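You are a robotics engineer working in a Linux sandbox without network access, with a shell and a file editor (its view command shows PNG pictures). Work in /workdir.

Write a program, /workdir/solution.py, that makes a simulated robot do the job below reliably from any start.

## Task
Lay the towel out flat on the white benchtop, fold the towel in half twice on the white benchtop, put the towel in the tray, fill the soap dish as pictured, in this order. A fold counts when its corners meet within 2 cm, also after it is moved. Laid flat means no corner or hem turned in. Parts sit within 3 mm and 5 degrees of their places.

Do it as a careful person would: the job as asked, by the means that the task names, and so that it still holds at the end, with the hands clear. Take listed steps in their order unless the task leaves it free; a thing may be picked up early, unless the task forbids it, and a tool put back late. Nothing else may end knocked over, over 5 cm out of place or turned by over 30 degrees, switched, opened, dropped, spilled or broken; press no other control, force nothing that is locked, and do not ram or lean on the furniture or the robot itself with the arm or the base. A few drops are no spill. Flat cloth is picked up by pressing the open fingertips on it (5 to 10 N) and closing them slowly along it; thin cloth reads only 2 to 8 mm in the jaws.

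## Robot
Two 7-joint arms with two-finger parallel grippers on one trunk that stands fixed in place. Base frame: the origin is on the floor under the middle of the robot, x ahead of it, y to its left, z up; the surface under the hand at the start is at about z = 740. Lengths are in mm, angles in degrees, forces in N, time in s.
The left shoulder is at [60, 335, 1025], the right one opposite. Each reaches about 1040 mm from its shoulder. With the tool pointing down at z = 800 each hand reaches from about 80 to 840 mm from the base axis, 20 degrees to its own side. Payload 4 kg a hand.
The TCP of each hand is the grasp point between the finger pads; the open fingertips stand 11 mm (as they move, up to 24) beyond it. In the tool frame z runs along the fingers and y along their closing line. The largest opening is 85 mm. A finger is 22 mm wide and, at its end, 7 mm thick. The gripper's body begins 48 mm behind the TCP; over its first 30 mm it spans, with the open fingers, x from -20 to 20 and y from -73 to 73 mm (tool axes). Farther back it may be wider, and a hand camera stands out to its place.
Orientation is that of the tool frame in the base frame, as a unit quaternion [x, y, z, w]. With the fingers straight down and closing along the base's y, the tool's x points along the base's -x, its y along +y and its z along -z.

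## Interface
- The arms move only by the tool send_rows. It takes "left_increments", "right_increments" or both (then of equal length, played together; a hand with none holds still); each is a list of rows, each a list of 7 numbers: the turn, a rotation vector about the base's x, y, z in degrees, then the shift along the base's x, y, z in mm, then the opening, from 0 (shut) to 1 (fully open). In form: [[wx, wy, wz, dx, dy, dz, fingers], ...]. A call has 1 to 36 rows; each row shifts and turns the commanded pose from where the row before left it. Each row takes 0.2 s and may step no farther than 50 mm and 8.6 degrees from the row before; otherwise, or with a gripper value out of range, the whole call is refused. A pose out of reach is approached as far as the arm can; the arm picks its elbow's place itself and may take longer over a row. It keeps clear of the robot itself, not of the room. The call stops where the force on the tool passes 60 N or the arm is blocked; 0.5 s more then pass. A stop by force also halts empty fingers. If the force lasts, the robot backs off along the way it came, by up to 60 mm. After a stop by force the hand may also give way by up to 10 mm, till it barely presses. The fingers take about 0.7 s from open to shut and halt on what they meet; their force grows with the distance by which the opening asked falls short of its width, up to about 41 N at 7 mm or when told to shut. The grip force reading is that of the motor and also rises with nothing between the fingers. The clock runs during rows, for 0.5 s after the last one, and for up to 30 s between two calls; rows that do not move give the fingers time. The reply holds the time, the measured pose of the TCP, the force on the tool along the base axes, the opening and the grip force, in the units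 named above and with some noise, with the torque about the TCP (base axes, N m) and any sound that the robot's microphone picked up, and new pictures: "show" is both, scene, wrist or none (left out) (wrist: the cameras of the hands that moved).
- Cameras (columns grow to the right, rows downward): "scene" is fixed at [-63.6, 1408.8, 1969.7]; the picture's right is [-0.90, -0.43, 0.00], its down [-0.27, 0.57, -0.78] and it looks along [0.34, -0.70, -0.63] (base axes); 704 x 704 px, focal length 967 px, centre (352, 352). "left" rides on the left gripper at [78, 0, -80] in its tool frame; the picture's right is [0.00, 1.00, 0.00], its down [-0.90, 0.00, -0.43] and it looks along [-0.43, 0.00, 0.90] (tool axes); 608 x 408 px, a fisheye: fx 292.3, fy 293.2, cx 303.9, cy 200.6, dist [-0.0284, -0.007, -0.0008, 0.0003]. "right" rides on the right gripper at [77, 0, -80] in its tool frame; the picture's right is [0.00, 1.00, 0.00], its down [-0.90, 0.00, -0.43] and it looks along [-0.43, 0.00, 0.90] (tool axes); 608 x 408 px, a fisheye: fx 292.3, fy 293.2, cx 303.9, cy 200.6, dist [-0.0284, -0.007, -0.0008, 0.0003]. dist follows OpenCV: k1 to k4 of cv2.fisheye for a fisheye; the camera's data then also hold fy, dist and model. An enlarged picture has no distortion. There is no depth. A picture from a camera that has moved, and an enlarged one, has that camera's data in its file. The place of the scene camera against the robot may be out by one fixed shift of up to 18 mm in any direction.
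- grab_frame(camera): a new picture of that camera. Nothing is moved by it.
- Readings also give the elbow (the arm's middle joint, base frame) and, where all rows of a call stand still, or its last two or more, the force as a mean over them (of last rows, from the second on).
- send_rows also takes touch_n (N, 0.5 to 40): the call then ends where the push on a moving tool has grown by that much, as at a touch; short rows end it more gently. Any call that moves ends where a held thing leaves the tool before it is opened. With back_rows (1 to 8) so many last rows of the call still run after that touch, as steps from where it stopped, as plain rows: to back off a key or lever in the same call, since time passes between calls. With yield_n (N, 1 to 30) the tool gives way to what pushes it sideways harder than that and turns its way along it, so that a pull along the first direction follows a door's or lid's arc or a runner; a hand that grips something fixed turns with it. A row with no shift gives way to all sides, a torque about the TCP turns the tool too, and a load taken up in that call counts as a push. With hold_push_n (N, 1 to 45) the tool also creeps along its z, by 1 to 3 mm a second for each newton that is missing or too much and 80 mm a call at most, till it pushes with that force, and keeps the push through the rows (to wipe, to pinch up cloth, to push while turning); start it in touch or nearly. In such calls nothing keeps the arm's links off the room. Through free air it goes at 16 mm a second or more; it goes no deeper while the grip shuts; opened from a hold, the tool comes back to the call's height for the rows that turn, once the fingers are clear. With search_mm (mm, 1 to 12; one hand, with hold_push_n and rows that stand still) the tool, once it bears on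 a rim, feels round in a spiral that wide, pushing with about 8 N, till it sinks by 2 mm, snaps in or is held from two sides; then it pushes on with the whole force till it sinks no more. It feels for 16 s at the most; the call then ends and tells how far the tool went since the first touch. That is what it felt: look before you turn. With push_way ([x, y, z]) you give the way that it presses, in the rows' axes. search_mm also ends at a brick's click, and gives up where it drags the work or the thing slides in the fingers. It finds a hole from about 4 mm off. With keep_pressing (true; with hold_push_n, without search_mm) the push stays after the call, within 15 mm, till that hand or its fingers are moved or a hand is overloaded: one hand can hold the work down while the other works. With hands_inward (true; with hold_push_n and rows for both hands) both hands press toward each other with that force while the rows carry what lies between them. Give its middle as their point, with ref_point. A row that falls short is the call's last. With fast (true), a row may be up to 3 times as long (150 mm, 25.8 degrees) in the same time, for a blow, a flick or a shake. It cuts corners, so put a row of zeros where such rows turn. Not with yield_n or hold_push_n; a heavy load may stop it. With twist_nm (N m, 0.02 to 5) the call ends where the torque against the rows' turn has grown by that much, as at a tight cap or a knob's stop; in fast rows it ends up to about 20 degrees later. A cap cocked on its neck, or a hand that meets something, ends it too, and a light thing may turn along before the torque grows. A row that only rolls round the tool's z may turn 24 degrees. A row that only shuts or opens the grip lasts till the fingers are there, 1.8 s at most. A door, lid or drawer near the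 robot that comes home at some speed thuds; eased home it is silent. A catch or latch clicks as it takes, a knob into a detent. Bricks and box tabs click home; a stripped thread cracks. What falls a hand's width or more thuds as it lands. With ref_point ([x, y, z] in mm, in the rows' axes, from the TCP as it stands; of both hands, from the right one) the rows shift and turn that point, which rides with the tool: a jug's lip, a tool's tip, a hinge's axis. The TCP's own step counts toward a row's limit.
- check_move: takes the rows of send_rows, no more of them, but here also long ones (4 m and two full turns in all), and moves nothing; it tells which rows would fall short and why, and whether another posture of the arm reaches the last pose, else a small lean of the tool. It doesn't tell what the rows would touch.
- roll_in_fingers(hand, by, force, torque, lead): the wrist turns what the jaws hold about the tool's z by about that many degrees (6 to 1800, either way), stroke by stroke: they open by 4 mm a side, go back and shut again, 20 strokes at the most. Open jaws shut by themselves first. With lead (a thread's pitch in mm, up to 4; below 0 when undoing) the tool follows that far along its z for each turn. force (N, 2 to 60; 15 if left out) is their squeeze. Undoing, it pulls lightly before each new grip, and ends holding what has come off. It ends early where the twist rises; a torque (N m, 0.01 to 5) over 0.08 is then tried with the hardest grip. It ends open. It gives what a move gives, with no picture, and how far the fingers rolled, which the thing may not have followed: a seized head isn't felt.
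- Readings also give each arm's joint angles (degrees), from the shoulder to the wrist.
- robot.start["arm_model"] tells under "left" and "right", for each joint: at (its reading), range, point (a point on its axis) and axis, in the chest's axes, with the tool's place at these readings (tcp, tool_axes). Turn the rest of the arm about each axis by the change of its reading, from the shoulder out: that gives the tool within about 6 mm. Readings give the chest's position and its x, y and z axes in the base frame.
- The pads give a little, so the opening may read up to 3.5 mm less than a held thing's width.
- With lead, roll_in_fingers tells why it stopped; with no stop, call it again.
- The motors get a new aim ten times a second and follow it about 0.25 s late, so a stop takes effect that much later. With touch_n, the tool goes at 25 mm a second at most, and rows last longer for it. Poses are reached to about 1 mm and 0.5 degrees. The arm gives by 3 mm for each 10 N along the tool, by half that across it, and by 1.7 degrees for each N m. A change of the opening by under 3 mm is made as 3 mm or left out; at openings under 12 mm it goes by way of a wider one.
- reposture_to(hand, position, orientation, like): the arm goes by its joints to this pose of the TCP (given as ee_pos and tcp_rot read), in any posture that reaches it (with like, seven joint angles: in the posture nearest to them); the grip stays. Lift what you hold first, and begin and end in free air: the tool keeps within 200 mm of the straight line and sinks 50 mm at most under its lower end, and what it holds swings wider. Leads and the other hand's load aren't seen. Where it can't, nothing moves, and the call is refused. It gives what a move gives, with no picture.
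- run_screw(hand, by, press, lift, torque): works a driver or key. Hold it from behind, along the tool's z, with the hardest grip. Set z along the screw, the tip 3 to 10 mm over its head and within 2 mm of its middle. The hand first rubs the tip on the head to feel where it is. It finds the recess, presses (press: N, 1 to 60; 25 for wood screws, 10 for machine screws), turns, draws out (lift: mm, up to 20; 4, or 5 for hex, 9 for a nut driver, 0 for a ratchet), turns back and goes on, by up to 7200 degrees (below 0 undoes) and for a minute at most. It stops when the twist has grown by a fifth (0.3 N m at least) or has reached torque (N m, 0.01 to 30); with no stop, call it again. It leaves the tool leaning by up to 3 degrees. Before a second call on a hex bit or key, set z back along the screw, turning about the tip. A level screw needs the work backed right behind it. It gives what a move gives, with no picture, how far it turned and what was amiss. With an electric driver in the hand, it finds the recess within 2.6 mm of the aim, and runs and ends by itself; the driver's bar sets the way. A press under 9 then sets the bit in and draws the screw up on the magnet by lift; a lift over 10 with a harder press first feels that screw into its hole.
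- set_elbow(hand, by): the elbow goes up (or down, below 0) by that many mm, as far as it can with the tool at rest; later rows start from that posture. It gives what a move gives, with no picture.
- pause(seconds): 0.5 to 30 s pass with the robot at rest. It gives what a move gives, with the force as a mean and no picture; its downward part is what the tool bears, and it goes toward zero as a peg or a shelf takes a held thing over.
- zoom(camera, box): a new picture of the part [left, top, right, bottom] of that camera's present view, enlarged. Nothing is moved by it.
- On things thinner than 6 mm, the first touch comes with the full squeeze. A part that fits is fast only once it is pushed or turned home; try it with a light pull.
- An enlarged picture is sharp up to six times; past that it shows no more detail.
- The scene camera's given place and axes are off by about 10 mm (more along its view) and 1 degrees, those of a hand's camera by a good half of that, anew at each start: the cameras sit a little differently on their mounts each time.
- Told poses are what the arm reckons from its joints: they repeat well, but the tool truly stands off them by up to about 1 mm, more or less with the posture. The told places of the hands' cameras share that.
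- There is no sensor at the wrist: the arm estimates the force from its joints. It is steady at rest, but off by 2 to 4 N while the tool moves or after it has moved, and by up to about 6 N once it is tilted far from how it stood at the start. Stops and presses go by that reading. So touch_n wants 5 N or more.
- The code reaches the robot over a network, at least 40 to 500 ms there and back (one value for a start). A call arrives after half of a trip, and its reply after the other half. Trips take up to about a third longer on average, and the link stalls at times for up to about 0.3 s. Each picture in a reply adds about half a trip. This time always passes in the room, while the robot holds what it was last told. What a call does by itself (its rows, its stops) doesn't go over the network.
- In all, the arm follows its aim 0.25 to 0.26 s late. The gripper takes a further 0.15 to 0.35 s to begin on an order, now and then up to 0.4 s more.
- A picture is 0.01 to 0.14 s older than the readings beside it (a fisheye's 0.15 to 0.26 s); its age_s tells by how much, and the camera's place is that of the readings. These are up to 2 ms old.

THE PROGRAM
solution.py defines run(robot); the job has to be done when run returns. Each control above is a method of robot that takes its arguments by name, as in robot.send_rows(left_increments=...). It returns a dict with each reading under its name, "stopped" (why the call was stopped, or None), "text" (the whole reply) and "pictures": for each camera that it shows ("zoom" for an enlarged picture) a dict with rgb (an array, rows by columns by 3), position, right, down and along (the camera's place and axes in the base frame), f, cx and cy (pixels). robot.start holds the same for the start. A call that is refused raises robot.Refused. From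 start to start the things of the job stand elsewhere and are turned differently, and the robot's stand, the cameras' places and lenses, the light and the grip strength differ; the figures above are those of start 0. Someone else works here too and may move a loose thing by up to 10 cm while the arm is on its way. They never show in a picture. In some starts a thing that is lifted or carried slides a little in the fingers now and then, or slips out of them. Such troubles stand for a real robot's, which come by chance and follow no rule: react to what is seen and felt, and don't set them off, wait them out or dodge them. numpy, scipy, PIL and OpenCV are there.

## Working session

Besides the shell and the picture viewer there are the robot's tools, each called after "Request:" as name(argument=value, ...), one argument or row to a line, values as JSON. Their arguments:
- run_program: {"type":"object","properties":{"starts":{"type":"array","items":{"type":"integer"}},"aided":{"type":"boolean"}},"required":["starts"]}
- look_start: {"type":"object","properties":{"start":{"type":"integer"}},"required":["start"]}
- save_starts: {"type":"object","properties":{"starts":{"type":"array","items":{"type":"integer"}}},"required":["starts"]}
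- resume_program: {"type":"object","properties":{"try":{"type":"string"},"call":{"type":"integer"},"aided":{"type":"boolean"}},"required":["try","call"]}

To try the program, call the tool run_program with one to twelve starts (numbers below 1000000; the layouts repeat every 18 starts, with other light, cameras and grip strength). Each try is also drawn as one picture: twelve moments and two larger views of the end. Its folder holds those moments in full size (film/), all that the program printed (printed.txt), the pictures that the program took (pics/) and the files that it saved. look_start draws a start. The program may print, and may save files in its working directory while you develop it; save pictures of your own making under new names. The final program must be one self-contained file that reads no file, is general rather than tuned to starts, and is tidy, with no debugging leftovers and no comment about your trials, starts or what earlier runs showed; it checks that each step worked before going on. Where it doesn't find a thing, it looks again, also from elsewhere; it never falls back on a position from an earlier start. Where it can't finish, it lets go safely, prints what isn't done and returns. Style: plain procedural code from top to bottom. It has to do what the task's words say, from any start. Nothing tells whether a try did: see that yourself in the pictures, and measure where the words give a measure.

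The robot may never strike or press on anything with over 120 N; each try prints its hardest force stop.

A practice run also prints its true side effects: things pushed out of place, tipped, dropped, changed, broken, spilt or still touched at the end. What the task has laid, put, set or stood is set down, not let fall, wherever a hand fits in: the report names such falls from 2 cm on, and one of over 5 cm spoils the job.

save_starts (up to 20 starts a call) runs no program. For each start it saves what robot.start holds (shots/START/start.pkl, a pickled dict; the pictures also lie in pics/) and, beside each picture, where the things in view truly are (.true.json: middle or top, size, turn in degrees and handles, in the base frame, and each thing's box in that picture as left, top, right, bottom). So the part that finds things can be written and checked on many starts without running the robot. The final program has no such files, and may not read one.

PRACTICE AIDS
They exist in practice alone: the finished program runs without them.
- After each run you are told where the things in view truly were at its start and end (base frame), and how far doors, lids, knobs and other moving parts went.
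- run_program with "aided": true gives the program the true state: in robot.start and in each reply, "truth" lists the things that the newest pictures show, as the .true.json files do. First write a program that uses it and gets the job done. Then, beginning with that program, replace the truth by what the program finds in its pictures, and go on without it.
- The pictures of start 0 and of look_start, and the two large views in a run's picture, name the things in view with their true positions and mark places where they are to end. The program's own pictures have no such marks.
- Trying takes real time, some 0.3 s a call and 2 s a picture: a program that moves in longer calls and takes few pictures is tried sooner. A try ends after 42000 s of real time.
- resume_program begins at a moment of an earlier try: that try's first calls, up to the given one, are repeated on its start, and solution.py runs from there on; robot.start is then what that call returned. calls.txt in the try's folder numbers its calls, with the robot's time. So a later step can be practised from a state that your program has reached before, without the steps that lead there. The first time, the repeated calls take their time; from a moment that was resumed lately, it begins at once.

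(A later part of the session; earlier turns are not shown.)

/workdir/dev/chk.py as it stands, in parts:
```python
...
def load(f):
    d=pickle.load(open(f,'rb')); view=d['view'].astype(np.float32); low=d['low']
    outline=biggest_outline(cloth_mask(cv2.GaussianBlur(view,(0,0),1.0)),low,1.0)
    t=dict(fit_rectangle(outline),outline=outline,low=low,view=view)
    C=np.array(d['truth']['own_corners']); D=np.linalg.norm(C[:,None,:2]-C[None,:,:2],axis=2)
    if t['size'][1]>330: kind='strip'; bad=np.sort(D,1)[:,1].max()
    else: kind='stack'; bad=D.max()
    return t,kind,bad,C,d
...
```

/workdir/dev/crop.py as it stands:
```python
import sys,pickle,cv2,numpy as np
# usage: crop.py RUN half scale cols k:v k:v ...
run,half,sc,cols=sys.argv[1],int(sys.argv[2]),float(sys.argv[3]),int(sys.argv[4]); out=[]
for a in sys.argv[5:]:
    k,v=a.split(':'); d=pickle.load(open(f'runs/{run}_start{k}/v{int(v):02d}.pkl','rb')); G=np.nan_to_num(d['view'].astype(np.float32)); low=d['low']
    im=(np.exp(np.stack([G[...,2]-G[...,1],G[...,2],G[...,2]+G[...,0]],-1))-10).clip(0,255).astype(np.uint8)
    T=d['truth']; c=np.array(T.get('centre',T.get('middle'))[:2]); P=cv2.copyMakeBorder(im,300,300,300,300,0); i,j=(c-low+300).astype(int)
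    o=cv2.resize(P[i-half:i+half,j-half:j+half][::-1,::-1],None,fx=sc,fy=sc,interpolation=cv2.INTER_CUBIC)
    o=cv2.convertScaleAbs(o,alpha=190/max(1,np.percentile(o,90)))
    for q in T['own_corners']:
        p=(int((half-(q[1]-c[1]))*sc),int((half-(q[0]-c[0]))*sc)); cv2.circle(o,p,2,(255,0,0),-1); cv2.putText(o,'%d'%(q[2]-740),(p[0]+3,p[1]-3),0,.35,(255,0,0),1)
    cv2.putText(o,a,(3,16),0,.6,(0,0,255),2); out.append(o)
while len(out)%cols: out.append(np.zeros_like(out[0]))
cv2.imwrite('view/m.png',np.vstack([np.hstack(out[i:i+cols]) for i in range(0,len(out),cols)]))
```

View /workdir/view/m.png

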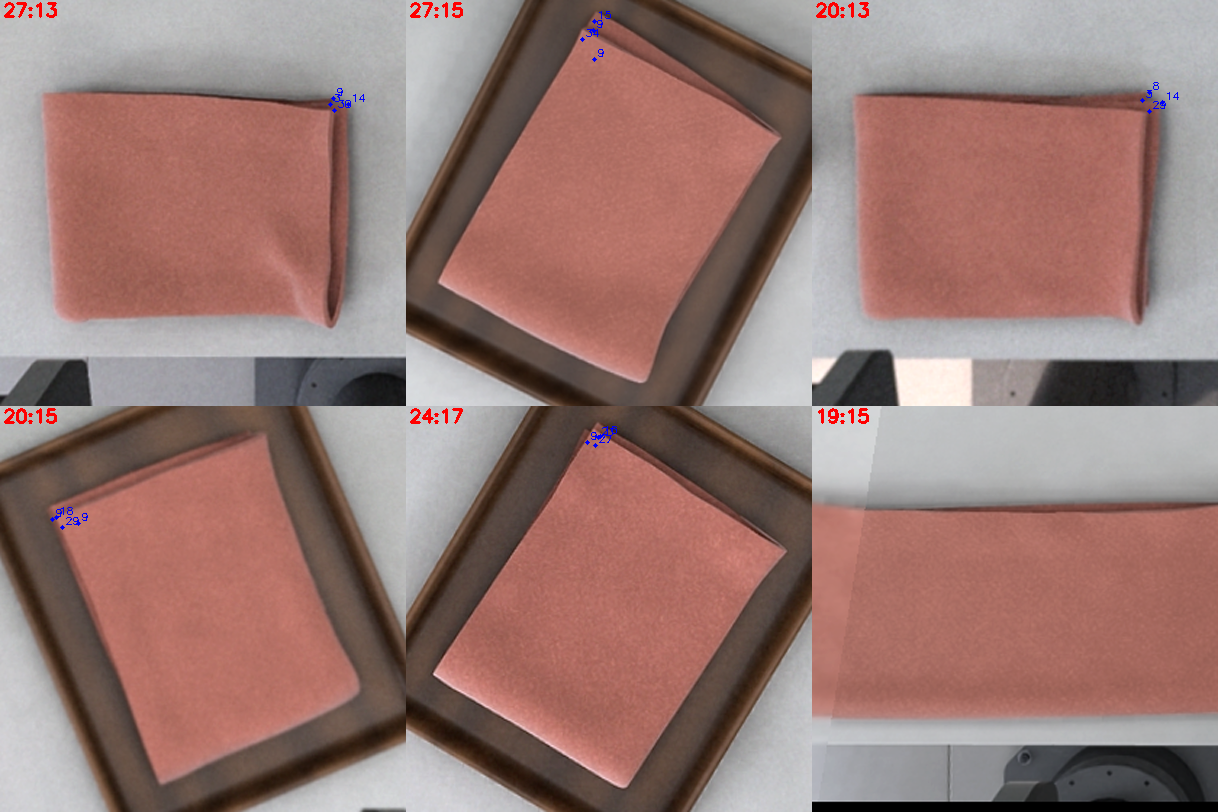

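```bash
cd /workdir; for f in x5 x5b x6 x6b x7 x7b; do echo "== $f"; grep -v "^STATES\|^ 7:\|^ 15:\|^}\|^def restore\|^    d = STATES\|^    S.update\|^    S\['parts'\]\|^def tell\|tell.*zoom" dev/$f.py | cut -c1-220; done; ls runs | grep -E "^0(38|39|40|41|42)"
```

```text
== x5
    S['robot'].zoom(camera='scene', box=[200, 200, 500, 500]); log('SNAP 0', tag, TRUTH['towel']['own_corners'], hands())
for n in ['sweep', 'turn_over']: spy(n, False, True)
_sw = sweep
def sweep(a, p, *s):
    if s: snap('landed', 70)
    _sw(a, p, *s)
    if s: snap('opened', 70)
def run(robot):
    restore(robot, 7)
    try:
        t = see_towel(); fold_across(t)
        t = see_towel(); put_in_tray(see_towel(loose_corner(t)[0]))
        log('in tray', lies_folded_in_tray(), S['tray'], S['white']); snap('end', 70)
    except Exception as e:
        log(traceback.format_exc(), hands(), S['reply']['left_joint angles'], S['reply']['right_joint angles']); print(repr(e))
== x5b
for n in ['sweep', 'turn_over']: spy(n, False, True)
_sw = sweep
def sweep(a, p, *s):
    if s: snap('landed', 70)
    _sw(a, p, *s)
    if s: snap('opened', 70)
def run(robot):
    restore(robot, 7)
    try:
        t = see_towel(); fold_across(t)
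        t = see_towel(); put_in_tray(see_towel(loose_corner(t)[0]))
        log('in tray', lies_folded_in_tray(), S['tray'], S['white']); snap('end', 70)
    except Exception as e:
        log(traceback.format_exc(), hands(), S['reply']['left_joint angles'], S['reply']['right_joint angles']); print(repr(e))
== x6
    S['robot'].zoom(camera='scene', box=[200, 200, 500, 500]); log('SNAP 0', tag, TRUTH['towel']['own_corners'], hands())
def trial(inset, width, tilt, press, mode='outer'):
    C = np.array(TRUTH['towel']['own_corners']); T1 = C[0][:2] + (2, 2); way = vec(0, -1)
    place = vec(T1[0] - 17, T1[1]) + way * (inset + width / 2)
    slide = way * (width / 2 - 4) * (1 if mode == 'outer' else -1 if mode == 'inner' else 0)
    lean = vec(-15, 0) - way * tilt
    travel({'right': (vec(*place, 22), 180, lean, width, False)}, clear=45)
    shift(['right'], vec(0, 0, -26), step=5, touch_n=6)
    p = pose('right')[0]
    if move({'right': [(p + vec(*slide, 0), None, 0)]}, rows=7, rest=2, hold_push_n=press, push_way=DOWN): grip(['right'], 0, rows=2, rest=2)
    w0 = width_of('right'); z0 = tip_of('right')[2]
    shift(['right'], vec(0, -12, 45), step=20); snap('i%d w%d t%d p%d %s' % (inset, width, tilt, press, mode), 35)
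    C = np.array(TRUTH['towel']['own_corners']); log('RESULT', inset, width, tilt, press, mode, 'w', w0, width_of('right'), 'z', z0, 'T1', C[0] - tip_of('right') - (0, 0, 740), 'T2', C[3] - tip_of('right') - (0, 0, 740))
    shift(['right'], vec(0, 12, -41), step=20)
    move({'right': [(pose('right')[0] - vec(*slide, 0), None, width)]}, rows=5, rest=1)
    shift(['right'], vec(0, 0, 40), step=20); tell('free')
def run(robot):
    restore(robot, 7)
    try:
        t = see_towel()
        for v in ((3, 42, 3, 8), (3, 42, 0, 13), (-3, 42, 5, 8), (3, 54, 3, 12), (16, 42, 0, 13), (16, 56, 0, 12), (-3, 42, 5, 8, 'inner'), (3, 42, 3, 12, 'both'), (3, 42, 6, 12)): trial(*v)
    except Exception as e:
        log(repr(e), hands(), S['reply']['left_joint angles'], S['reply']['right_joint angles']); print(repr(e))
== x6b
def trial(inset, width, tilt, press, mode='outer'):
    C = np.array(TRUTH['towel']['own_corners']); T1 = C[0][:2] + (2, 2); way = vec(0, -1)
    place = vec(T1[0] - 17, T1[1]) + way * (inset + width / 2)
    slide = way * (width / 2 - 4) * (1 if mode == 'outer' else -1 if mode == 'inner' else 0)
    lean = vec(-15, 0) - way * tilt
    travel({'right': (vec(*place, 22), 180, lean, width, False)}, clear=45)
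    shift(['right'], vec(0, 0, -26), step=5, touch_n=6)
    p = pose('right')[0]
    if move({'right': [(p + vec(*slide, 0), None, 0)]}, rows=7, rest=2, hold_push_n=press, push_way=DOWN): grip(['right'], 0, rows=2, rest=2)
    w0 = width_of('right'); z0 = tip_of('right')[2]
    shift(['right'], vec(0, -12, 45), step=20); snap('i%d w%d t%d p%d %s' % (inset, width, tilt, press, mode), 35)
    C = np.array(TRUTH['towel']['own_corners']); log('RESULT', inset, width, tilt, press, mode, 'w', w0, width_of('right'), 'z', z0, 'T1', C[0] - tip_of('right') - (0, 0, 740), 'T2', C[3] - tip_of('right') - (0, 0, 740))
    shift(['right'], vec(0, 12, -41), step=20)
    move({'right': [(pose('right')[0] - vec(*slide, 0), None, width)]}, rows=5, rest=1)
    shift(['right'], vec(0, 0, 40), step=20); tell('free')
def run(robot):
    restore(robot, 7)
    try:
        t = see_towel()
        for v in ((3, 42, 3, 8), (3, 42, 0, 13), (-3, 42, 5, 8), (3, 54, 3, 12), (16, 42, 0, 13), (16, 56, 0, 12), (-3, 42, 5, 8, 'inner'), (3, 42, 3, 12, 'both'), (3, 42, 6, 12)): trial(*v)
    except Exception as e:
        log(repr(e), hands(), S['reply']['left_joint angles'], S['reply']['right_joint angles']); print(repr(e))
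== x7
    S['robot'].zoom(camera='scene', box=[200, 200, 500, 500]); log('SNAP 0', tag, TRUTH['towel']['own_corners'], hands())
for n in ['scoop_stack']: spy(n, False, True)
spy('layer_left_behind')
_dh, _lb = drop_hem, layer_left_behind
def drop_hem(*a):
    snap('landed', 70); _dh(*a); snap('opened', 70)
def layer_left_behind(*a):
    cv2.imwrite('lift.jpg', photo(None, 'left')['rgb'][..., ::-1]); snap('up', 70); return _lb(*a)
def run(robot):
    restore(robot, 7); S['loose'] = unit((1, -1))
    try:
        t = see_towel(); slide_towel({'right': t['middle']}, {'right': loading_place()}, t['way'])
        t = see_towel(); put_in_tray(see_towel(loose_corner(t)[0]))
        log('in tray', lies_folded_in_tray(), S['tray'], S['white'])
    except Exception as e:
        log(traceback.format_exc(), hands(), S['reply']['left_joint angles'], S['reply']['right_joint angles']); print(repr(e))
== x7b
for n in ['scoop_stack']: spy(n, False, True)
spy('layer_left_behind')
_dh, _lb = drop_hem, layer_left_behind
def drop_hem(*a):
    snap('landed', 70); _dh(*a); snap('opened', 70)
def layer_left_behind(*a):
    cv2.imwrite('lift.jpg', photo(None, 'left')['rgb'][..., ::-1]); snap('up', 70); return _lb(*a)
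def run(robot):
    restore(robot, 7); S['loose'] = unit((1, -1))
    try:
        t = see_towel(); slide_towel({'right': t['middle']}, {'right': loading_place()}, t['way'])
        t = see_towel(); put_in_tray(see_towel(loose_corner(t)[0]))
        log('in tray', lies_folded_in_tray(), S['tray'], S['white'])
    except Exception as e:
        log(traceback.format_exc(), hands(), S['reply']['left_joint angles'], S['reply']['right_joint angles']); print(repr(e))
038_start7
039_start7
040_start7
041_start7
042_start7
```

```bash
cd /workdir; cat dev/spr.py; python dev/spr.py 046; grep -n "VIEW 3[3-6]\|SPREAD\|^.*> " runs/046_start26/log.txt | tail -22 | cut -c1-260
```

```text
import sys,re,glob,numpy as np
def corners(l): return np.array(eval(re.search(r'(\(\(.*?\)\))',l.split('true')[-1]).group(1)),float)
for run in sys.argv[1:]:
  for d in sorted(glob.glob('runs/%s*'%run)):
    L=open(d+'/log.txt').read().split('\n'); out=[]
    for i,l in enumerate(L):
        if 'SPREAD' not in l: continue
        v=[x for x in L[:i] if 'VIEW' in x][-1]; C=corners(v); n=re.search(r'VIEW (\d+)',v).group(1)
        if np.ptp(C[:,1])>200:
            o=np.argsort(C[:,1]); C=C[o[2:] if '(1.00,1.00)' in L[i+1] else o[:2]]; k='L' if '(1.00,1.00)' in L[i+1] else 'R'
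        else: k='T' if C[:,2].min()>747 and 'lies_folded' in L[i+2] else 'S'
        t=max(np.linalg.norm(a[:2]-b[:2]) for a in C for b in C); e=float(l.split()[-1])
        out.append('%s%s %.0f/%.0f%s'%(k,n,e,t,'!' if abs(e-t)>4 else ''))
    print(d[14:],'  '.join(out))
18 L16 22/21  L32 11/10  R33 6/4  S35 17/14  S37 16/14  T39 13/11
19 L14 17/16  R15 3/7!  S17 13/13  S19 12/11  T21 16/16
20 L8 17/13  R9 4/6  S11 13/14  S13 13/14  T15 10/18!
21 L8 9/5  R9 6/4  S11 23/21  L25 15/12  R26 4/8!  S28 7/20!  S30 6/19!  T32 11/16!
22 L31 21/18  L38 22/18!
23 L6 16/17  R7 6/5  S9 13/11  S11 11/10  T13 16/14
24 L10 16/15  R11 7/4  S13 11/11  S15 10/9  T17 13/10
26 L32 18/15  R33 3/4  S35 15/14
27 L8 15/13  R9 2/4  S11 14/12  S13 13/12  T15 17/26!
29 L6 12/13  R7 4/1  S9 11/11  S11 11/9  T13 10/11
33 L19 13/9  R20 5/5  S22 15/13  S24 16/13  T26 20/15!  L44 19/17
35 L7 21/19  L15 16/14  R16 4/2  S18 10/11  S20 13/11  T22 20/18  L31 11/10  R32 3/2  S34 22/21  L51 16/13  R52 4/5  S54 18/18  S56 18/18  T58 20/21
356:1610.2 #595 sits_in_dish (grid) -> True 
357:1610.2 #595 > insert_part (loofah)
358:1612.5 #597 measure (pic,loofah,(514,-357)) -> (514,-357) 
360:1621.8 #601 pick_part (loofah,(565,-424)) -> 180 L(329,580,339) w84.7 F(0,0,0) R(514,-357,4.0) w48.1 F(0,-1,0)
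361:1624.0 #603 measure (pic,dish,(565,-424)) -> (565,-424) 
362:1624.0 #604 measure (pic,loofah,(487,-424),80.3,12) -> (487,-424) 
363:1624.0 #604 find_in_hand () -> None L(329,580,339) w84.7 F(0,0,0) R(487,-424,84.2) w48.1 F(0,0,0)
364:1635.0 #612 sits_in_dish (loofah) -> True 
365:1635.0 #612 > insert_part (soap)
366:1637.6 #614 measure (pic,soap,(628,-358)) -> (628,-360) 
367:1645.0 #617 pick_part (soap,(565,-424)) -> 180 L(329,580,339) w84.7 F(0,0,0) R(629,-361,7.7) w47.6 F(-1,0,2)
368:1648.1 #619 measure (pic,dish,(565,-424)) -> (565,-424) 
369:1648.1 #620 measure (pic,soap,(487,-424),79.6,12) -> (487,-425) 
370:1648.1 #620 find_in_hand () -> None L(329,580,339) w84.7 F(0,0,0) R(488,-425,87.3) w47.6 F(0,0,0)
371:1659.5 #628 sits_in_dish (soap) -> True 
372:1659.5 #628 > insert_part (lid)
373:1662.3 #630 measure (pic,lid,(685,-424)) -> (685,-424) 
374:1669.3 #633 pick_part (lid,(565,-424)) -> 135 L(329,580,339) w84.7 F(-1,0,-1) R(684,-425,16.0) w20.0 F(0,-1,0)
375:1672.5 #635 measure (pic,dish,(565,-424)) -> (565,-424) 
376:1672.5 #636 measure (pic,lid,(511,-369),80.0,12) -> (509,-368) 
377:1672.5 #636 find_in_hand () -> None L(329,580,339) w84.7 F(-1,0,-1) R(510,-370,96.0) w20.0 F(1,0,0)
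378:1686.2 #644 sits_in_dish (lid) -> True 
```

```bash
cd /workdir; grep -n -A8 "VIEW 34 " runs/046_start26/log.txt | cut -c1-330; grep "ready" runs/046_start26/log.txt | cut -c1-100; python dev/crop.py 046 140 1.45 3 26:34 26:35 21:28 21:32 33:26 35:58
```

```text
267:1249.7 #455 VIEW 34 size (159,209) gap 0.93 true ((542,-218,743),(531,-226,769),(542,-231,753),(544,-221,749)) 0.26 hem 9.6 (((390,-249),0.61),((532,-28.7),0.86),((543,-235),0.26),((374,-50.0),0.53))
268-1252.4 #457 VIEW 35 size (158,211) gap 0.93 true ((542,-218,743),(531,-226,769),(542,-231,753),(544,-221,749)) 0.26 hem 16.0 (((532,-20.9),0.87),((375,-44.1),0.68))
269-1252.4 #457 SPREAD 15.0
270-1252.4 #457 corners_meet ({middle:(462,-132) way:(0.07,-1.00) size:(158,211) gap:12.9},(0.71,-0.71)) -> True 
271-1252.4 #457 is_flat ({middle:(462,-132) way:(0.07,-1.00) size:(158,211) gap:12.9}) -> False L(330,579,340) w85.3 F(0,-1,1) R(498,-238,322) w85.3 F(0,0,0)
272-1252.4 #457 > untangle ({middle:(462,-132) way:(0.07,-1.00) size:(158,211) gap:12.9},0)
273-1252.4 #457 > draw_out ({point:(532,-20.9) inward:(-0.63,-0.78) sure:0.87 square:True},0)
274-1267.1 #461 pinch ({left:((520,-46.0),185,36.0,(1.27,-14.9))},65) -> None L(523,-60.0,9.4) w8.4 F(-1,4,12) R(331,-579,341) w85.3 F(0,0,0)
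275-1270.3 #462 carry  -> False L(545,-61.1,497) w8.1 F(0,0,0) R(331,-579,340) w85.3 F(0,-1,0)
  46.0 #18 ready 376 -466 195 {soap:(519,-314) grid:(470,-410) loofah:(722,-208) lid:(656,-348) dish
```

View /workdir/view/m.png

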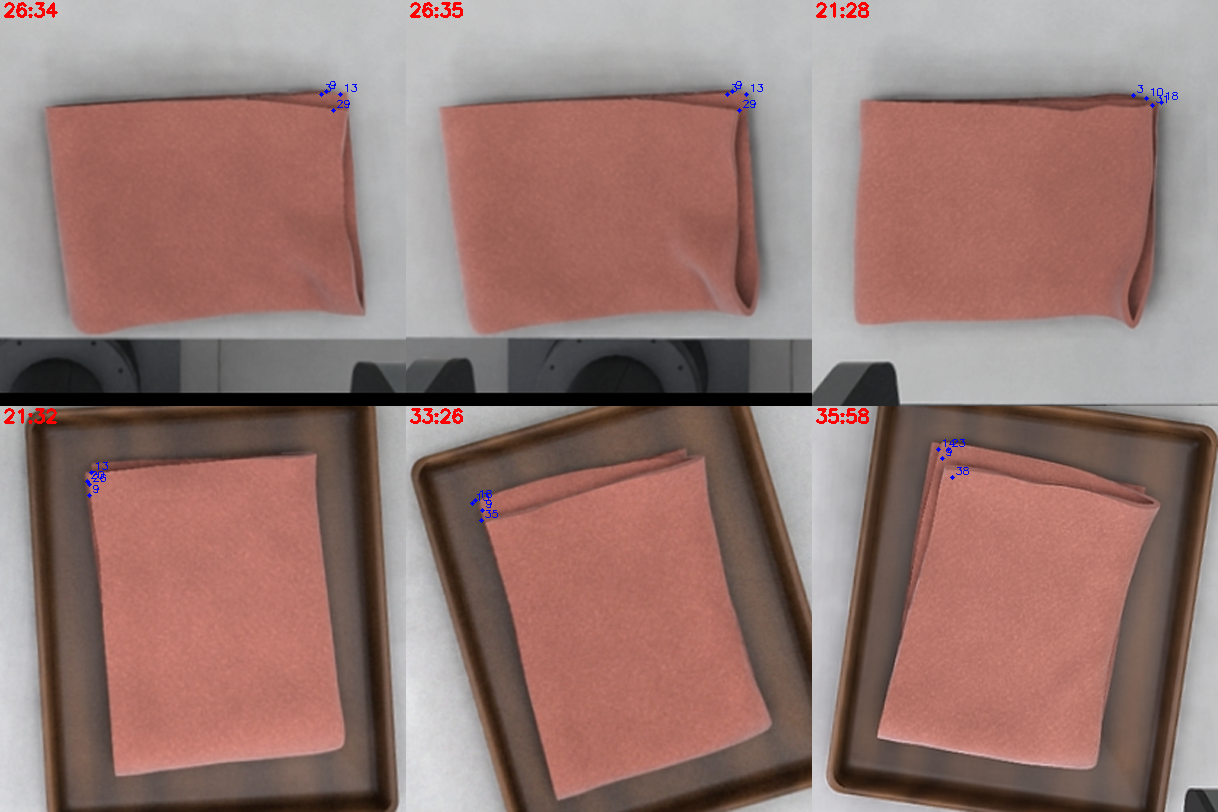

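```bash
cd /workdir; python - <<'E'
import glob,pickle,numpy as np,re
for d in sorted(glob.glob('runs/0[2-4]*')):
    fs=sorted(glob.glob(d+'/v*.pkl'))
    if len(fs)<2: continue
    try: a,b=(pickle.load(open(f,'rb'))['tray'] for f in (fs[0],fs[-1]))
    except Exception as e: continue
    if np.linalg.norm(a[0]-b[0])>12: print(d,a,b)
E
grep -l "not where it was" runs/0[3-4]*/log.txt | while read f; do echo $f; grep "not where it was" $f | cut -c1-90; done
```

```text
runs/037_start9 (array([633.96026611, 451.51028442]), -27.597293853759766) (array([415.17776489, 350.11257935]), -43.74554443359375)
runs/046_start21 (array([676.64007568, 225.52584839]), 8.130102157592773) (array([678.31964111, 253.61425781]), 3.012787342071533)
```

```bash
cd /workdir; python - <<'E'
import glob,pickle,numpy as np,re
for d in ('runs/037_start9','runs/046_start21'):
    last=None
    for f in sorted(glob.glob(d+'/v*.pkl')):
        a=pickle.load(open(f,'rb'))['tray']
        if last is None or np.linalg.norm(a[0]-last[0])>1: print(f,a)
        last=a
E
python dev/story.py 046_start21; ls runs/046_start21/film
```

```text
runs/037_start9/v00.pkl (array([633.96026611, 451.51028442]), -27.597293853759766)
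runs/037_start9/v09.pkl (array([634.73693848, 454.62475586]), -27.14968490600586)
runs/037_start9/v24.pkl (array([415.17776489, 350.11257935]), -43.74554443359375)
runs/046_start21/v00.pkl (array([676.64007568, 225.52584839]), 8.130102157592773)
runs/046_start21/v32.pkl (array([678.31964111, 253.61425781]), 3.012787342071533)
046_start21 m m m m v0(0.27) U v1(0.23) v2(0.48) v3(0.56) S v4(0.95) S v5(0.98) 
   F1 v6[154x402 f0.96 3,-6,z10 4,1,z8] slide v7[155x402 f0.95 2,-5,z11 4,1,z8] v8(0.51) v9(0.51) F2 v10[158x213 f0.91 MAX20 -10,-6,z30 -8,-17,z15 4,0,z8] v11(0.26) U v12(0.18) !!left hand does not hold towel; v13(0.19) U v14(0.16) v15(0.27) v16(0.42) v17(0.59) S v18(0.69) S v19(0.75) U v20(0.34) v21(0.67) S v22(0.97) 
   F1 v23[159x405 f0.91 2,-12,z16 -2,-9,z9] slide v24[153x404 f0.94 2,-12,z16 -2,-8,z9] v25(0.51) v26(0.51) F2 v27[156x209 f0.95 MAX19 -7,-13,z31 -5,-19,z18 -2,-9,z10] v28(0.25) slide v29[159x207 f0.94 MAX18 -7,-13,z29 -5,-18,z17 -2,-9,z10] v30(0.26) TRAY v31[162x209 f0.93 MAX18 -7,-13,z29 -5,-18,z17 -2,-9,z10] v32(0.25) m i i i i
00_0s.png
01_45s.png
02_81s.png
03_118s.png
04_167s.png
05_244s.png
06_375s.png
07_517s.png
08_685s.png
09_806s.png
10_948s.png
11_1065s.png
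```

View /workdir/runs/046_start21/film.png

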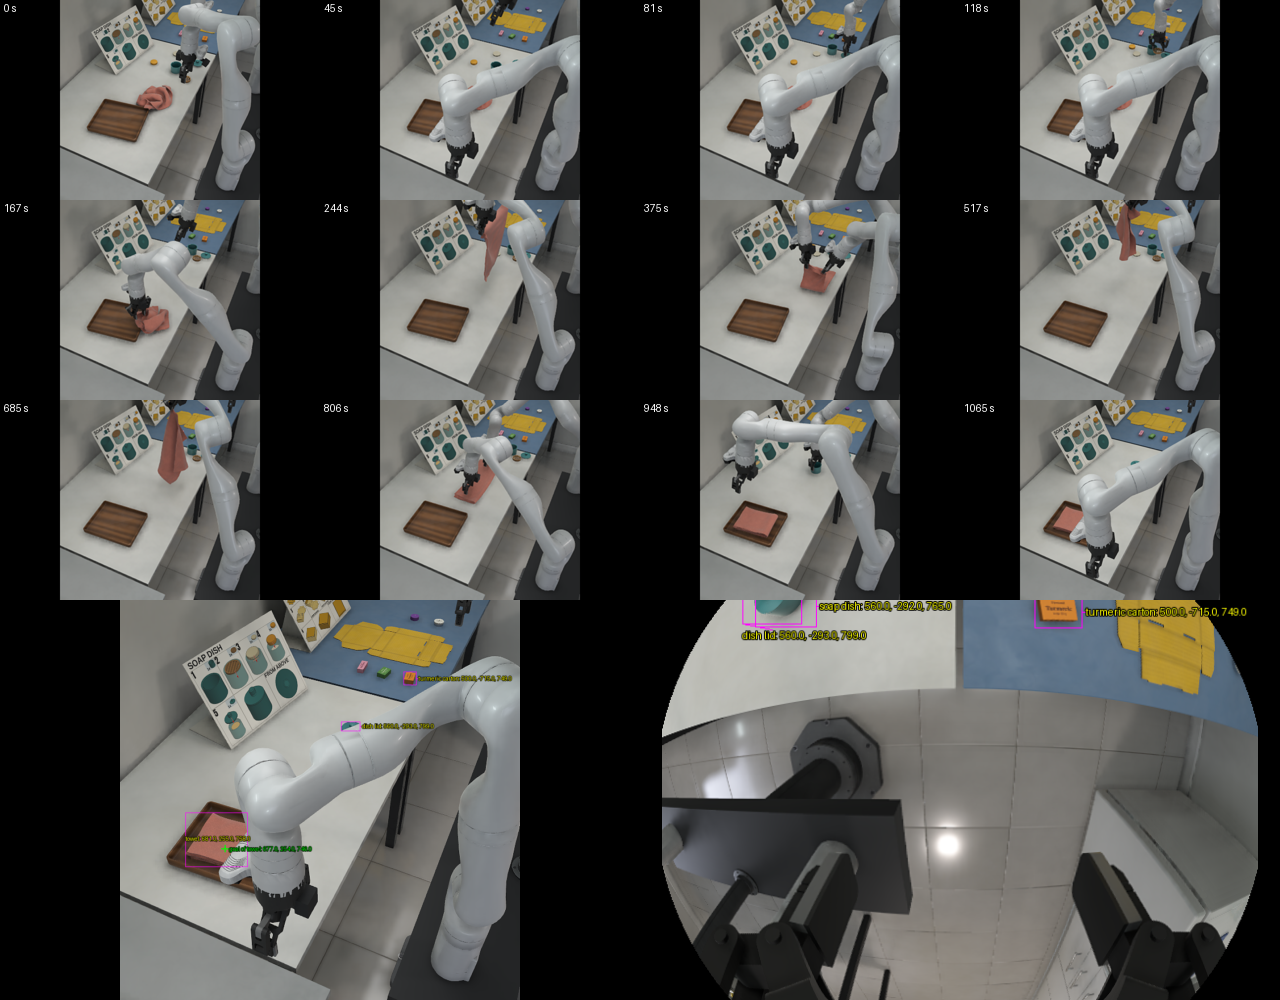

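```bash
cd /workdir; grep -A12 "VIEW 0 " runs/046_start21/log.txt | cut -c1-300; python - <<'E'
import pickle,cv2,numpy as np
for k in (0,1):
    d=pickle.load(open('runs/046_start21/v%02d.pkl'%k,'rb')); print(d['tray'])
a=cv2.imread('runs/046_start21/v00.jpg'); b=cv2.imread('runs/046_start21/v01.jpg'); c=cv2.imread('runs/046_start21/film/04_167s.png'); print(a.shape,c.shape)
h=a.shape[0]; c=cv2.resize(c[200:600,100:500],(h,h),interpolation=cv2.INTER_CUBIC)
cv2.imwrite('view/m.png',np.hstack([a[:,:500],b[:,:500],c]))
E
```

```text
 132.1 #58 VIEW 0 size (184,247) gap 0.74 true ((670,7.0,743),(555,-94.0,743),(570,-96.0,765),(581,116,776)) 0.27 hem 78.4 ()
 132.1 #58 is_flat ({middle:(570,6.1) way:(0.54,0.84) size:(184,247) gap:53.0}) -> False L(330,580,340) w85.2 F(-1,-1,0) R(495,-161,321) w82.8 F(0,-1,0)
 132.1 #58 > untangle ({middle:(570,6.1) way:(0.54,0.84) size:(184,247) gap:53.0},0)
 132.1 #58 > draw_out ({point:(669,7.7) inward:(-0.98,0.22) sure:0.00 square:False},0)
 146.8 #62 pinch ({left:((643,-3.3),144,36.0,(-8.9,-12.1))},65) -> None L(638,-14.2,11.3) w8.4 F(1,0,11) R(330,-580,339) w82.8 F(2,0,0)
 150.0 #63 carry  -> False L(544,-161,496) w4.8 F(1,-2,-4) R(330,-580,339) w82.8 F(1,0,0)
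 152.3 #64 carry  -> False L(545,-345,512) w4.3 F(0,-2,-2) R(330,-580,339) w82.8 F(1,0,0)
 158.4 #65 carry  -> False L(546,222,42.5) w4.3 F(-1,-2,3) R(330,-580,339) w82.8 F(1,0,0)
 162.0 #67 VIEW 1 size (187,227) gap 0.73 true ((529,150,819),(491,131,760),(508,61.0,743),(559,61.0,746)) 0.23 hem 64.3 ()
 162.0 #67 > release ((left))
 167.2 #69 > draw_out ({point:(512,57.5) inward:(-0.75,0.66) sure:0.02 square:False},0)
 179.1 #73 pinch ({left:((492,76.2),198,36.0,(-4.5,14.3))},65) -> None L(490,86.4,1.90) w5.5 F(1,-3,11) R(330,-580,339) w82.8 F(1,-1,0)
 183.0 #74 carry  -> False L(543,-157,500) w4.8 F(0,-1,-2) R(330,-580,339) w82.8 F(1,0,0)
(array([676.64007568, 225.52584839]), 8.130102157592773)
(array([676.64007568, 225.52584839]), 8.130102157592773)
(560, 730, 3) (400, 640, 3)
```

View /workdir/view/m.png

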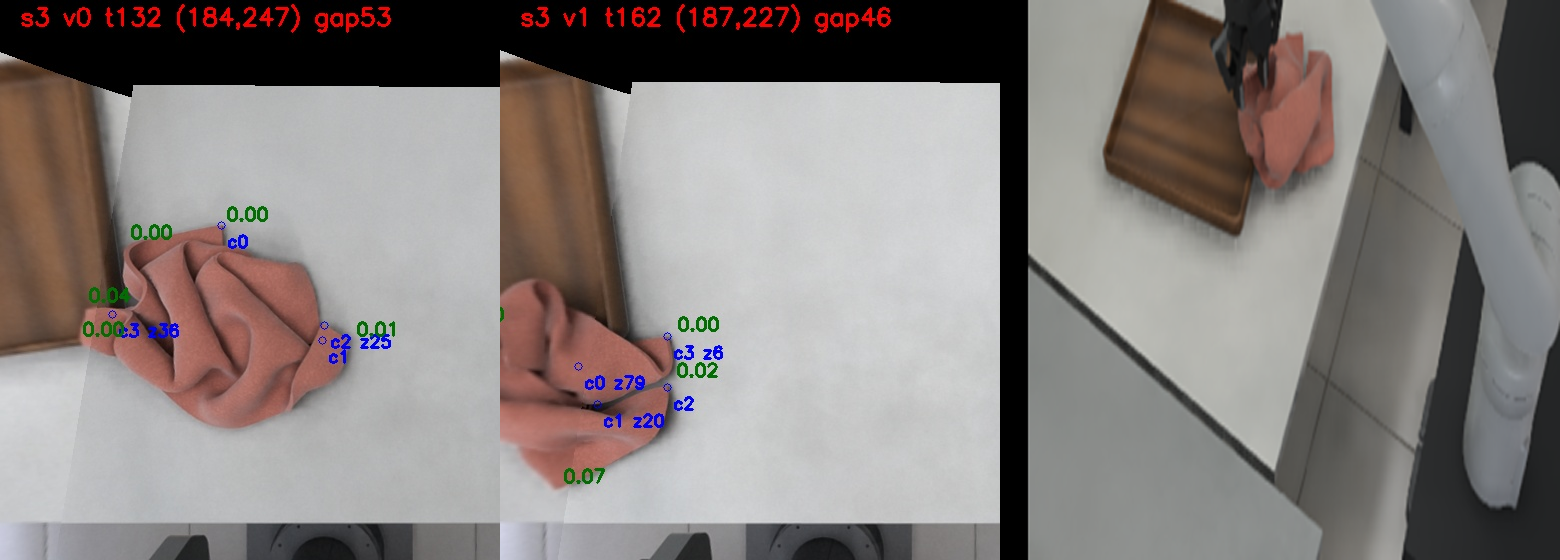

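```bash
cd /workdir; sed -n '/183.0 #74/,/VIEW 4 /p' runs/046_start21/log.txt | cut -c1-250; python - <<'E'
import pickle,cv2,numpy as np
ims=[cv2.imread('runs/046_start21/v%02d.jpg'%k)[:,:380] for k in (2,3,4,6)]
cv2.imwrite('view/m.png',np.hstack(ims))
E
```

```text
 183.0 #74 carry  -> False L(543,-157,500) w4.8 F(0,-1,-2) R(330,-580,339) w82.8 F(1,0,0)
 185.2 #75 carry  -> False L(547,-346,509) w4.8 F(0,-2,-2) R(330,-580,339) w82.8 F(1,0,0)
 191.4 #76 carry  -> False L(546,224,41.8) w4.8 F(0,0,-1) R(330,-580,339) w82.8 F(1,0,0)
 195.1 #78 VIEW 2 size (180,469) gap 0.68 true ((526,-210,743),(545,-15.0,767),(546,223,782),(542,-119,755)) 0.48 hem 83.3 (((526,-210),0.82))
 202.8 #81 pinch ({right:((527,-182),148,36.0,(8.0,12.7))},25) -> None L(546,224,42.2) w4.8 F(0,0,0) R(537,-171,3.4) w7.9 F(0,-3,13)
 206.1 #82 carry  -> False L(546,29.3,380) w4.8 F(0,-1,-2) R(543,-349,374) w5.3 F(1,0,0)
 212.2 #84 carry  -> False L(743,64.7,274) w4.8 F(0,-2,-2) R(743,-386,274) w5.5 F(0,1,0)
 216.3 #85 carry  -> False L(453,64.1,8.4) w4.8 F(0,-1,0) R(453,-386,8.0) w5.5 F(2,0,1)
 216.3 #85 lay_by_two (240,(-1.00,0.00),452,380) -> 450 L(453,64.1,8.4) w4.8 F(0,-1,0) R(453,-386,8.0) w5.5 F(2,0,1)
 216.3 #85 > release ((right))
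 222.7 #89 VIEW 3 size (229,476) gap 0.59 true ((433,-393,761),(644,-90.0,748),(453,63.0,747),(624,-214,747)) 0.56 hem 50.8 (((624,-215),0.88),((646,-90.1),0.84))
 222.7 #89 > release ((left))
 226.8 #91 > spread ({left:{point:(646,-90.1) inward:(-1.00,-0.09) sure:0.84 square:True} right:{point:(425,-402) inward:(0.20,0.98) sure:0.00 square:False}},{left:(646,-90.1) right:(425,-402)})
 236.5 #95 pinch ({left:((621,-100),142,36.0,(-9.2,-11.8)) right:((424,-375),152,36.0,(7.0,13.3))},25) -> None L(616,-112,2.83) w7.7 F(3,1,12) R(431,-363,4.7) w6.7 F(0,-4,13)
 241.1 #96 carry  -> False L(540,-14.2,432) w4.1 F(0,-1,0) R(546,-307,435) w6.5 F(1,0,0)
 247.0 #98 carry  -> False L(275,-0.65,315) w4.1 F(0,0,0) R(275,-319,315) w6.5 F(1,0,0)
 251.7 #99 carry  -> False L(677,-5.2,11.9) w4.1 F(0,-1,-1) R(677,-318,12.7) w6.5 F(0,0,2)
 251.7 #99 lay_by_two (286,(1.00,0.00),355,440) -> 314 L(677,-5.2,11.9) w4.1 F(0,-1,-1) R(677,-318,12.7) w6.5 F(0,0,2)
 251.7 #99 > release ((left,right),1)
 262.4 #104 VIEW 4 size (305,397) gap 0.92 true ((709,-332,771),(690,40.0,745),(404,28.0,748),(435,-365,743)) 0.95 hem 21.4 (((405,29.1),0.82),((435,-366),0.89),((689,41.9),0.67))
```

View /workdir/view/m.png

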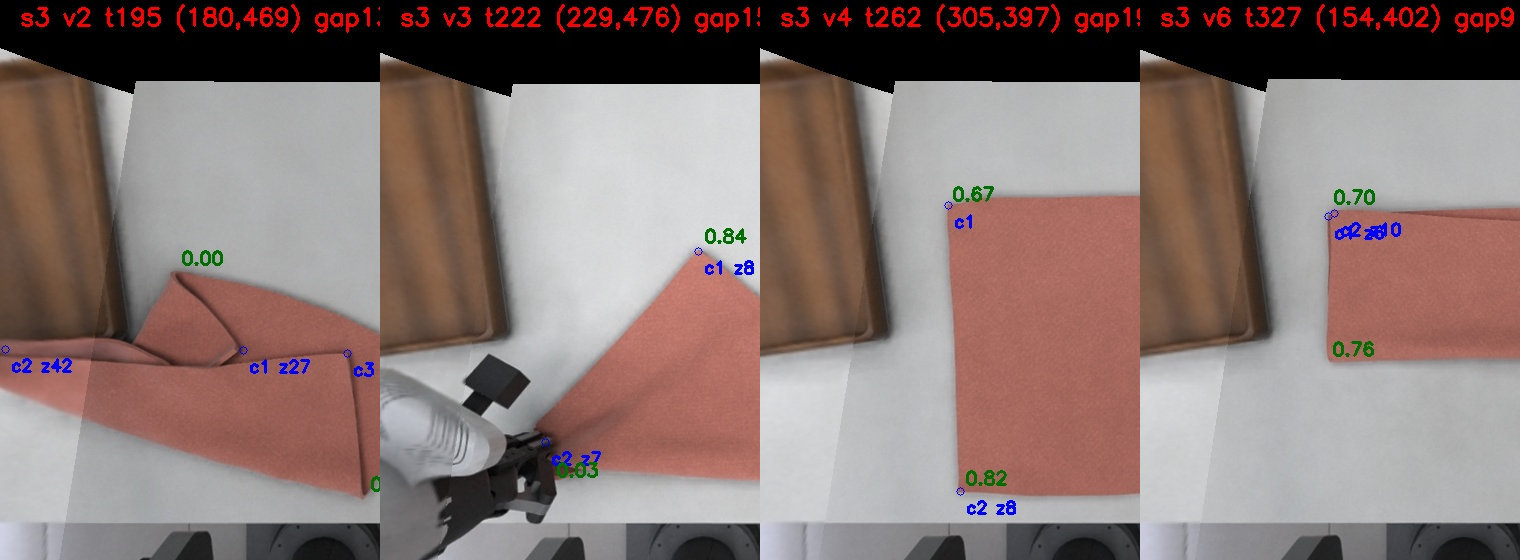

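```bash
cd /workdir; cat > dev/traymove.py <<'E'
import sys,glob,pickle,numpy as np,cv2
for run in sys.argv[1:]:
  for d in sorted(glob.glob('runs/%s*'%run)):
    out=[]
    for f in sorted(glob.glob(d+'/v*.pkl')):
        p=pickle.load(open(f,'rb')); v=np.nan_to_num(p['view'].astype(np.float32)); low=p['low']
        w=((v[...,0]>0.12)&(v[...,1]>0.36*v[...,0]+0.02)).astype(np.uint8); w=cv2.morphologyEx(w,cv2.MORPH_OPEN,np.ones((9,9),np.uint8))
        n,l,st,_=cv2.connectedComponentsWithStats(w)
        if n<2: out.append('-'); continue
        k=1+st[1:,4].argmax(); out.append('%s:%d'%(f[-6:-4],st[k,0]+low[1]))
    print(d[5:],' '.join(out))
E
python dev/traymove.py 046_start21 037_start9
```

```text
046_start21 00:111 01:104 02:105 03:104 04:103 05:104 06:103 07:104 08:103 09:103 10:103 11:102 12:111 13:142 14:145 15:145 16:141 17:139 18:139 19:140 20:141 21:140 22:139 23:140 24:139 25:137 26:138 27:140 28:140 29:139 30:138 31:138 32:120
037_start9 00:299 01:298 02:298 03:298 04:298 05:298 06:298 07:298 08:298 09:298 10:191 11:193 12:227 13:232 14:195 15:233 16:254 17:238 18:196 19:238 20:194 21:201 22:183 23:176 24:300
```

```bash
cd /workdir; sed -n '/VIEW 11 /,/VIEW 14 /p' runs/046_start21/log.txt | cut -c1-270; python - <<'E'
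import pickle,cv2,numpy as np
ims=[cv2.imread('runs/046_start21/v%02d.jpg'%k)[:,:380] for k in (11,12,13,14)]
cv2.imwrite('view/m.png',np.hstack(ims))
E
sed -n '/VIEW 9 /,/VIEW 12 /p' runs/037_start9/log.txt | cut -c1-220
```

```text
 395.7 #158 VIEW 11 size (161,215) gap 0.89 true ((577,-320,743),(567,-326,770),(569,-337,755),(581,-320,748)) 0.26 hem 21.0 (((578,-123),0.77),((422,-144),0.59))
 395.7 #158 SPREAD 22.8
 395.7 #158 corners_meet ({middle:(500,-232) way:(0.01,-1.00) size:(161,215) gap:21.3},(0.70,-0.71)) -> False 
 395.7 #158 is_flat ({middle:(500,-232) way:(0.01,-1.00) size:(161,215) gap:21.3}) -> False L(330,581,340) w85.2 F(1,-1,-1) R(532,-346,322) w85.2 F(1,0,0)
 395.7 #158 > untangle ({middle:(500,-232) way:(0.01,-1.00) size:(161,215) gap:21.3},0)
 395.7 #158 > draw_out ({point:(578,-123) inward:(-0.64,-0.77) sure:0.77 square:True},0)
 411.1 #162 pinch ({left:((557,-140),98.1,36.0,(-14.9,-2.11))},65) -> None L(547,-142,8.7) w7.7 F(1,2,12) R(329,-580,340) w85.2 F(0,0,1)
 414.6 #163 carry  -> False L(542,-159,495) w6.7 F(0,-2,-1) R(330,-580,339) w85.2 F(1,0,0)
 417.4 #164 carry  -> False L(547,-346,509) w6.5 F(0,-2,-3) R(330,-580,339) w85.2 F(2,0,0)
 424.3 #165 carry  -> False L(546,224,43.4) w6.5 F(1,0,1) R(330,-580,339) w85.2 F(0,0,0)
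 427.9 #167 VIEW 12 size (161,247) gap 0.65 true ((597,112,770),(576,155,748),(594,151,749),(602,123,749)) 0.18 hem 30.0 (((558,291),0.21))
 427.9 #167 > release ((left))
 432.6 #169 > draw_out ({point:(614,52.0) inward:(-0.66,0.75) sure:0.02 square:True},0)
 445.8 #175 !! pinch Mishap('the left hand does not hold the towel') L(604,86.9,22.7) w0.0 F(0,-5,7) R(330,-580,339) w85.2 F(1,0,0) (32.4,51.6,15.0,76.9,-14.1,49.9,-10.7) (-26.2,7.3,19.3,90.8,-2.20,82.1,45.8)
 445.8 #175 > put_towel_down ()
 447.5 #176 > unwind (right)
 453.2 #179 > unwind (left)
 464.4 #183 VIEW 13 size (180,215) gap 0.68 true ((583,143,771),(579,182,751),(583,171,749),(593,158,753)) 0.19 hem 31.6 (((551,297),0.30))
 464.4 #183 is_flat ({middle:(564,167) way:(0.57,0.82) size:(180,215) gap:95.1}) -> False L(330,580,340) w85.2 F(0,0,-1) R(495,-160,322) w85.2 F(0,0,0)
 464.4 #183 > untangle ({middle:(564,167) way:(0.57,0.82) size:(180,215) gap:95.1},1)
 464.4 #183 > draw_out ({point:(443,147) inward:(1.00,0.03) sure:0.00 square:True},1)
 478.1 #187 pinch ({left:((475,158),140,44.0,(12.1,14.7))},65) -> None L(486,170,10.0) w11.5 F(-3,0,11) R(330,-581,340) w85.2 F(2,0,1)
 481.9 #188 carry  -> False L(546,-158,501) w10.3 F(0,-1,-2) R(330,-581,340) w85.2 F(1,0,1)
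 483.9 #189 carry  -> False L(546,-347,510) w10.1 F(0,-2,0) R(330,-581,340) w85.2 F(2,0,0)
 490.0 #190 carry  -> False L(549,223,45.7) w9.6 F(2,-3,8) R(330,-581,340) w85.2 F(2,0,0)
 493.6 #192 VIEW 14 size (150,202) gap 0.74 true ((575,92.0,743),(640,158,749),(633,125,757),(589,109,743)) 0.16 hem 58.9 ()
 531.6 #207 VIEW 9 size (182,188) gap 0.83 true ((735,501,749),(708,498,749),(700,497,755),(565,380,749)) 0.21 (((565,378),0.65),((741,542),0.31))
 531.6 #207 is_flat ({middle:(651,462) way:(1.00,0.02) size:(182,188) gap:45.3}) -> False L(330,579,339) w85.2 F(3,0,-1) R(524,274,325) w85.2 F(0,-1,-1)
 531.6 #207 > untangle ({middle:(651,462) way:(1.00,0.02) size:(182,188) gap:45.3},0)
 531.6 #207 > draw_out ({point:(741,542) inward:(-0.84,-0.54) sure:0.31 square:True},0)
 547.2 #211 pinch ({left:((723,521),169,36.0,(-2.89,-14.7))},65) -> None L(720,510,11.7) w11.2 F(-3,2,11) R(330,-580,340) w85.2 F(-1,0,-1)
 551.2 #212 carry  -> False L(543,30.8,493) w6.8 F(0,0,-6) R(331,-580,340) w85.2 F(0,0,0)
 553.5 #213 carry  -> False L(544,-153,509) w7.1 F(0,-2,-3) R(330,-580,340) w85.2 F(0,-1,-1)
 560.7 #214 carry  -> False L(545,418,40.9) w6.8 F(3,-1,-4) R(330,-580,340) w85.2 F(-1,0,-2)
 565.7 #216 VIEW 10 size (219,219) gap 0.81 true ((583,390,770),(530,386,773),(511,387,776),(398,262,771)) 0.24 (((588,411),0.32))
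 565.7 #216 > release ((left))
 570.4 #218 > draw_out ({point:(387,275) inward:(0.56,0.83) sure:0.09 square:True},0)
 584.0 #222 pinch ({left:((391,302),201,36.0,(-5.5,14.0))},65) -> None L(388,314,14.0) w11.6 F(2,-5,12) R(329,-579,340) w85.2 F(-1,0,0)
 587.9 #223 carry  -> False L(541,35.4,497) w9.2 F(0,1,-1) R(330,-579,340) w85.2 F(-2,0,0)
 590.7 #224 carry  -> False L(545,-151,507) w8.8 F(0,-1,0) R(330,-579,340) w85.2 F(-2,0,0)
 596.9 #225 carry  -> False L(544,416,42.1) w8.8 F(1,-2,3) R(329,-579,340) w85.2 F(0,0,0)
 601.4 #227 VIEW 11 size (134,255) gap 0.73 true ((586,213,754),(598,207,744),(588,223,743),(524,400,765)) 0.18 ()
 601.4 #227 > release ((left))
 605.8 #229 > draw_out ({point:(597,205) inward:(-0.39,0.92) sure:0.02 square:True},0)
 618.5 #233 pinch ({left:((592,232),159,36.0,(5.4,14.0))},65) -> None L(600,243,7.1) w7.7 F(-1,-3,12) R(330,-581,341) w85.2 F(-1,-1,-1)
 621.9 #234 carry  -> False L(542,35.5,497) w6.8 F(0,0,-1) R(330,-581,341) w85.2 F(0,0,0)
 623.9 #235 carry  -> False L(544,-152,508) w6.8 F(1,-3,-1) R(330,-581,341) w85.2 F(-1,0,0)
 630.2 #236 carry  -> False L(544,418,41.3) w6.8 F(1,-2,2) R(330,-580,341) w85.2 F(0,0,0)
 635.2 #238 VIEW 12 size (155,302) gap 0.66 true ((544,414,780),(541,400,779),(458,202,767),(442,313,751)) 0.24 (((453,210),0.43),((607,341),0.31))
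```

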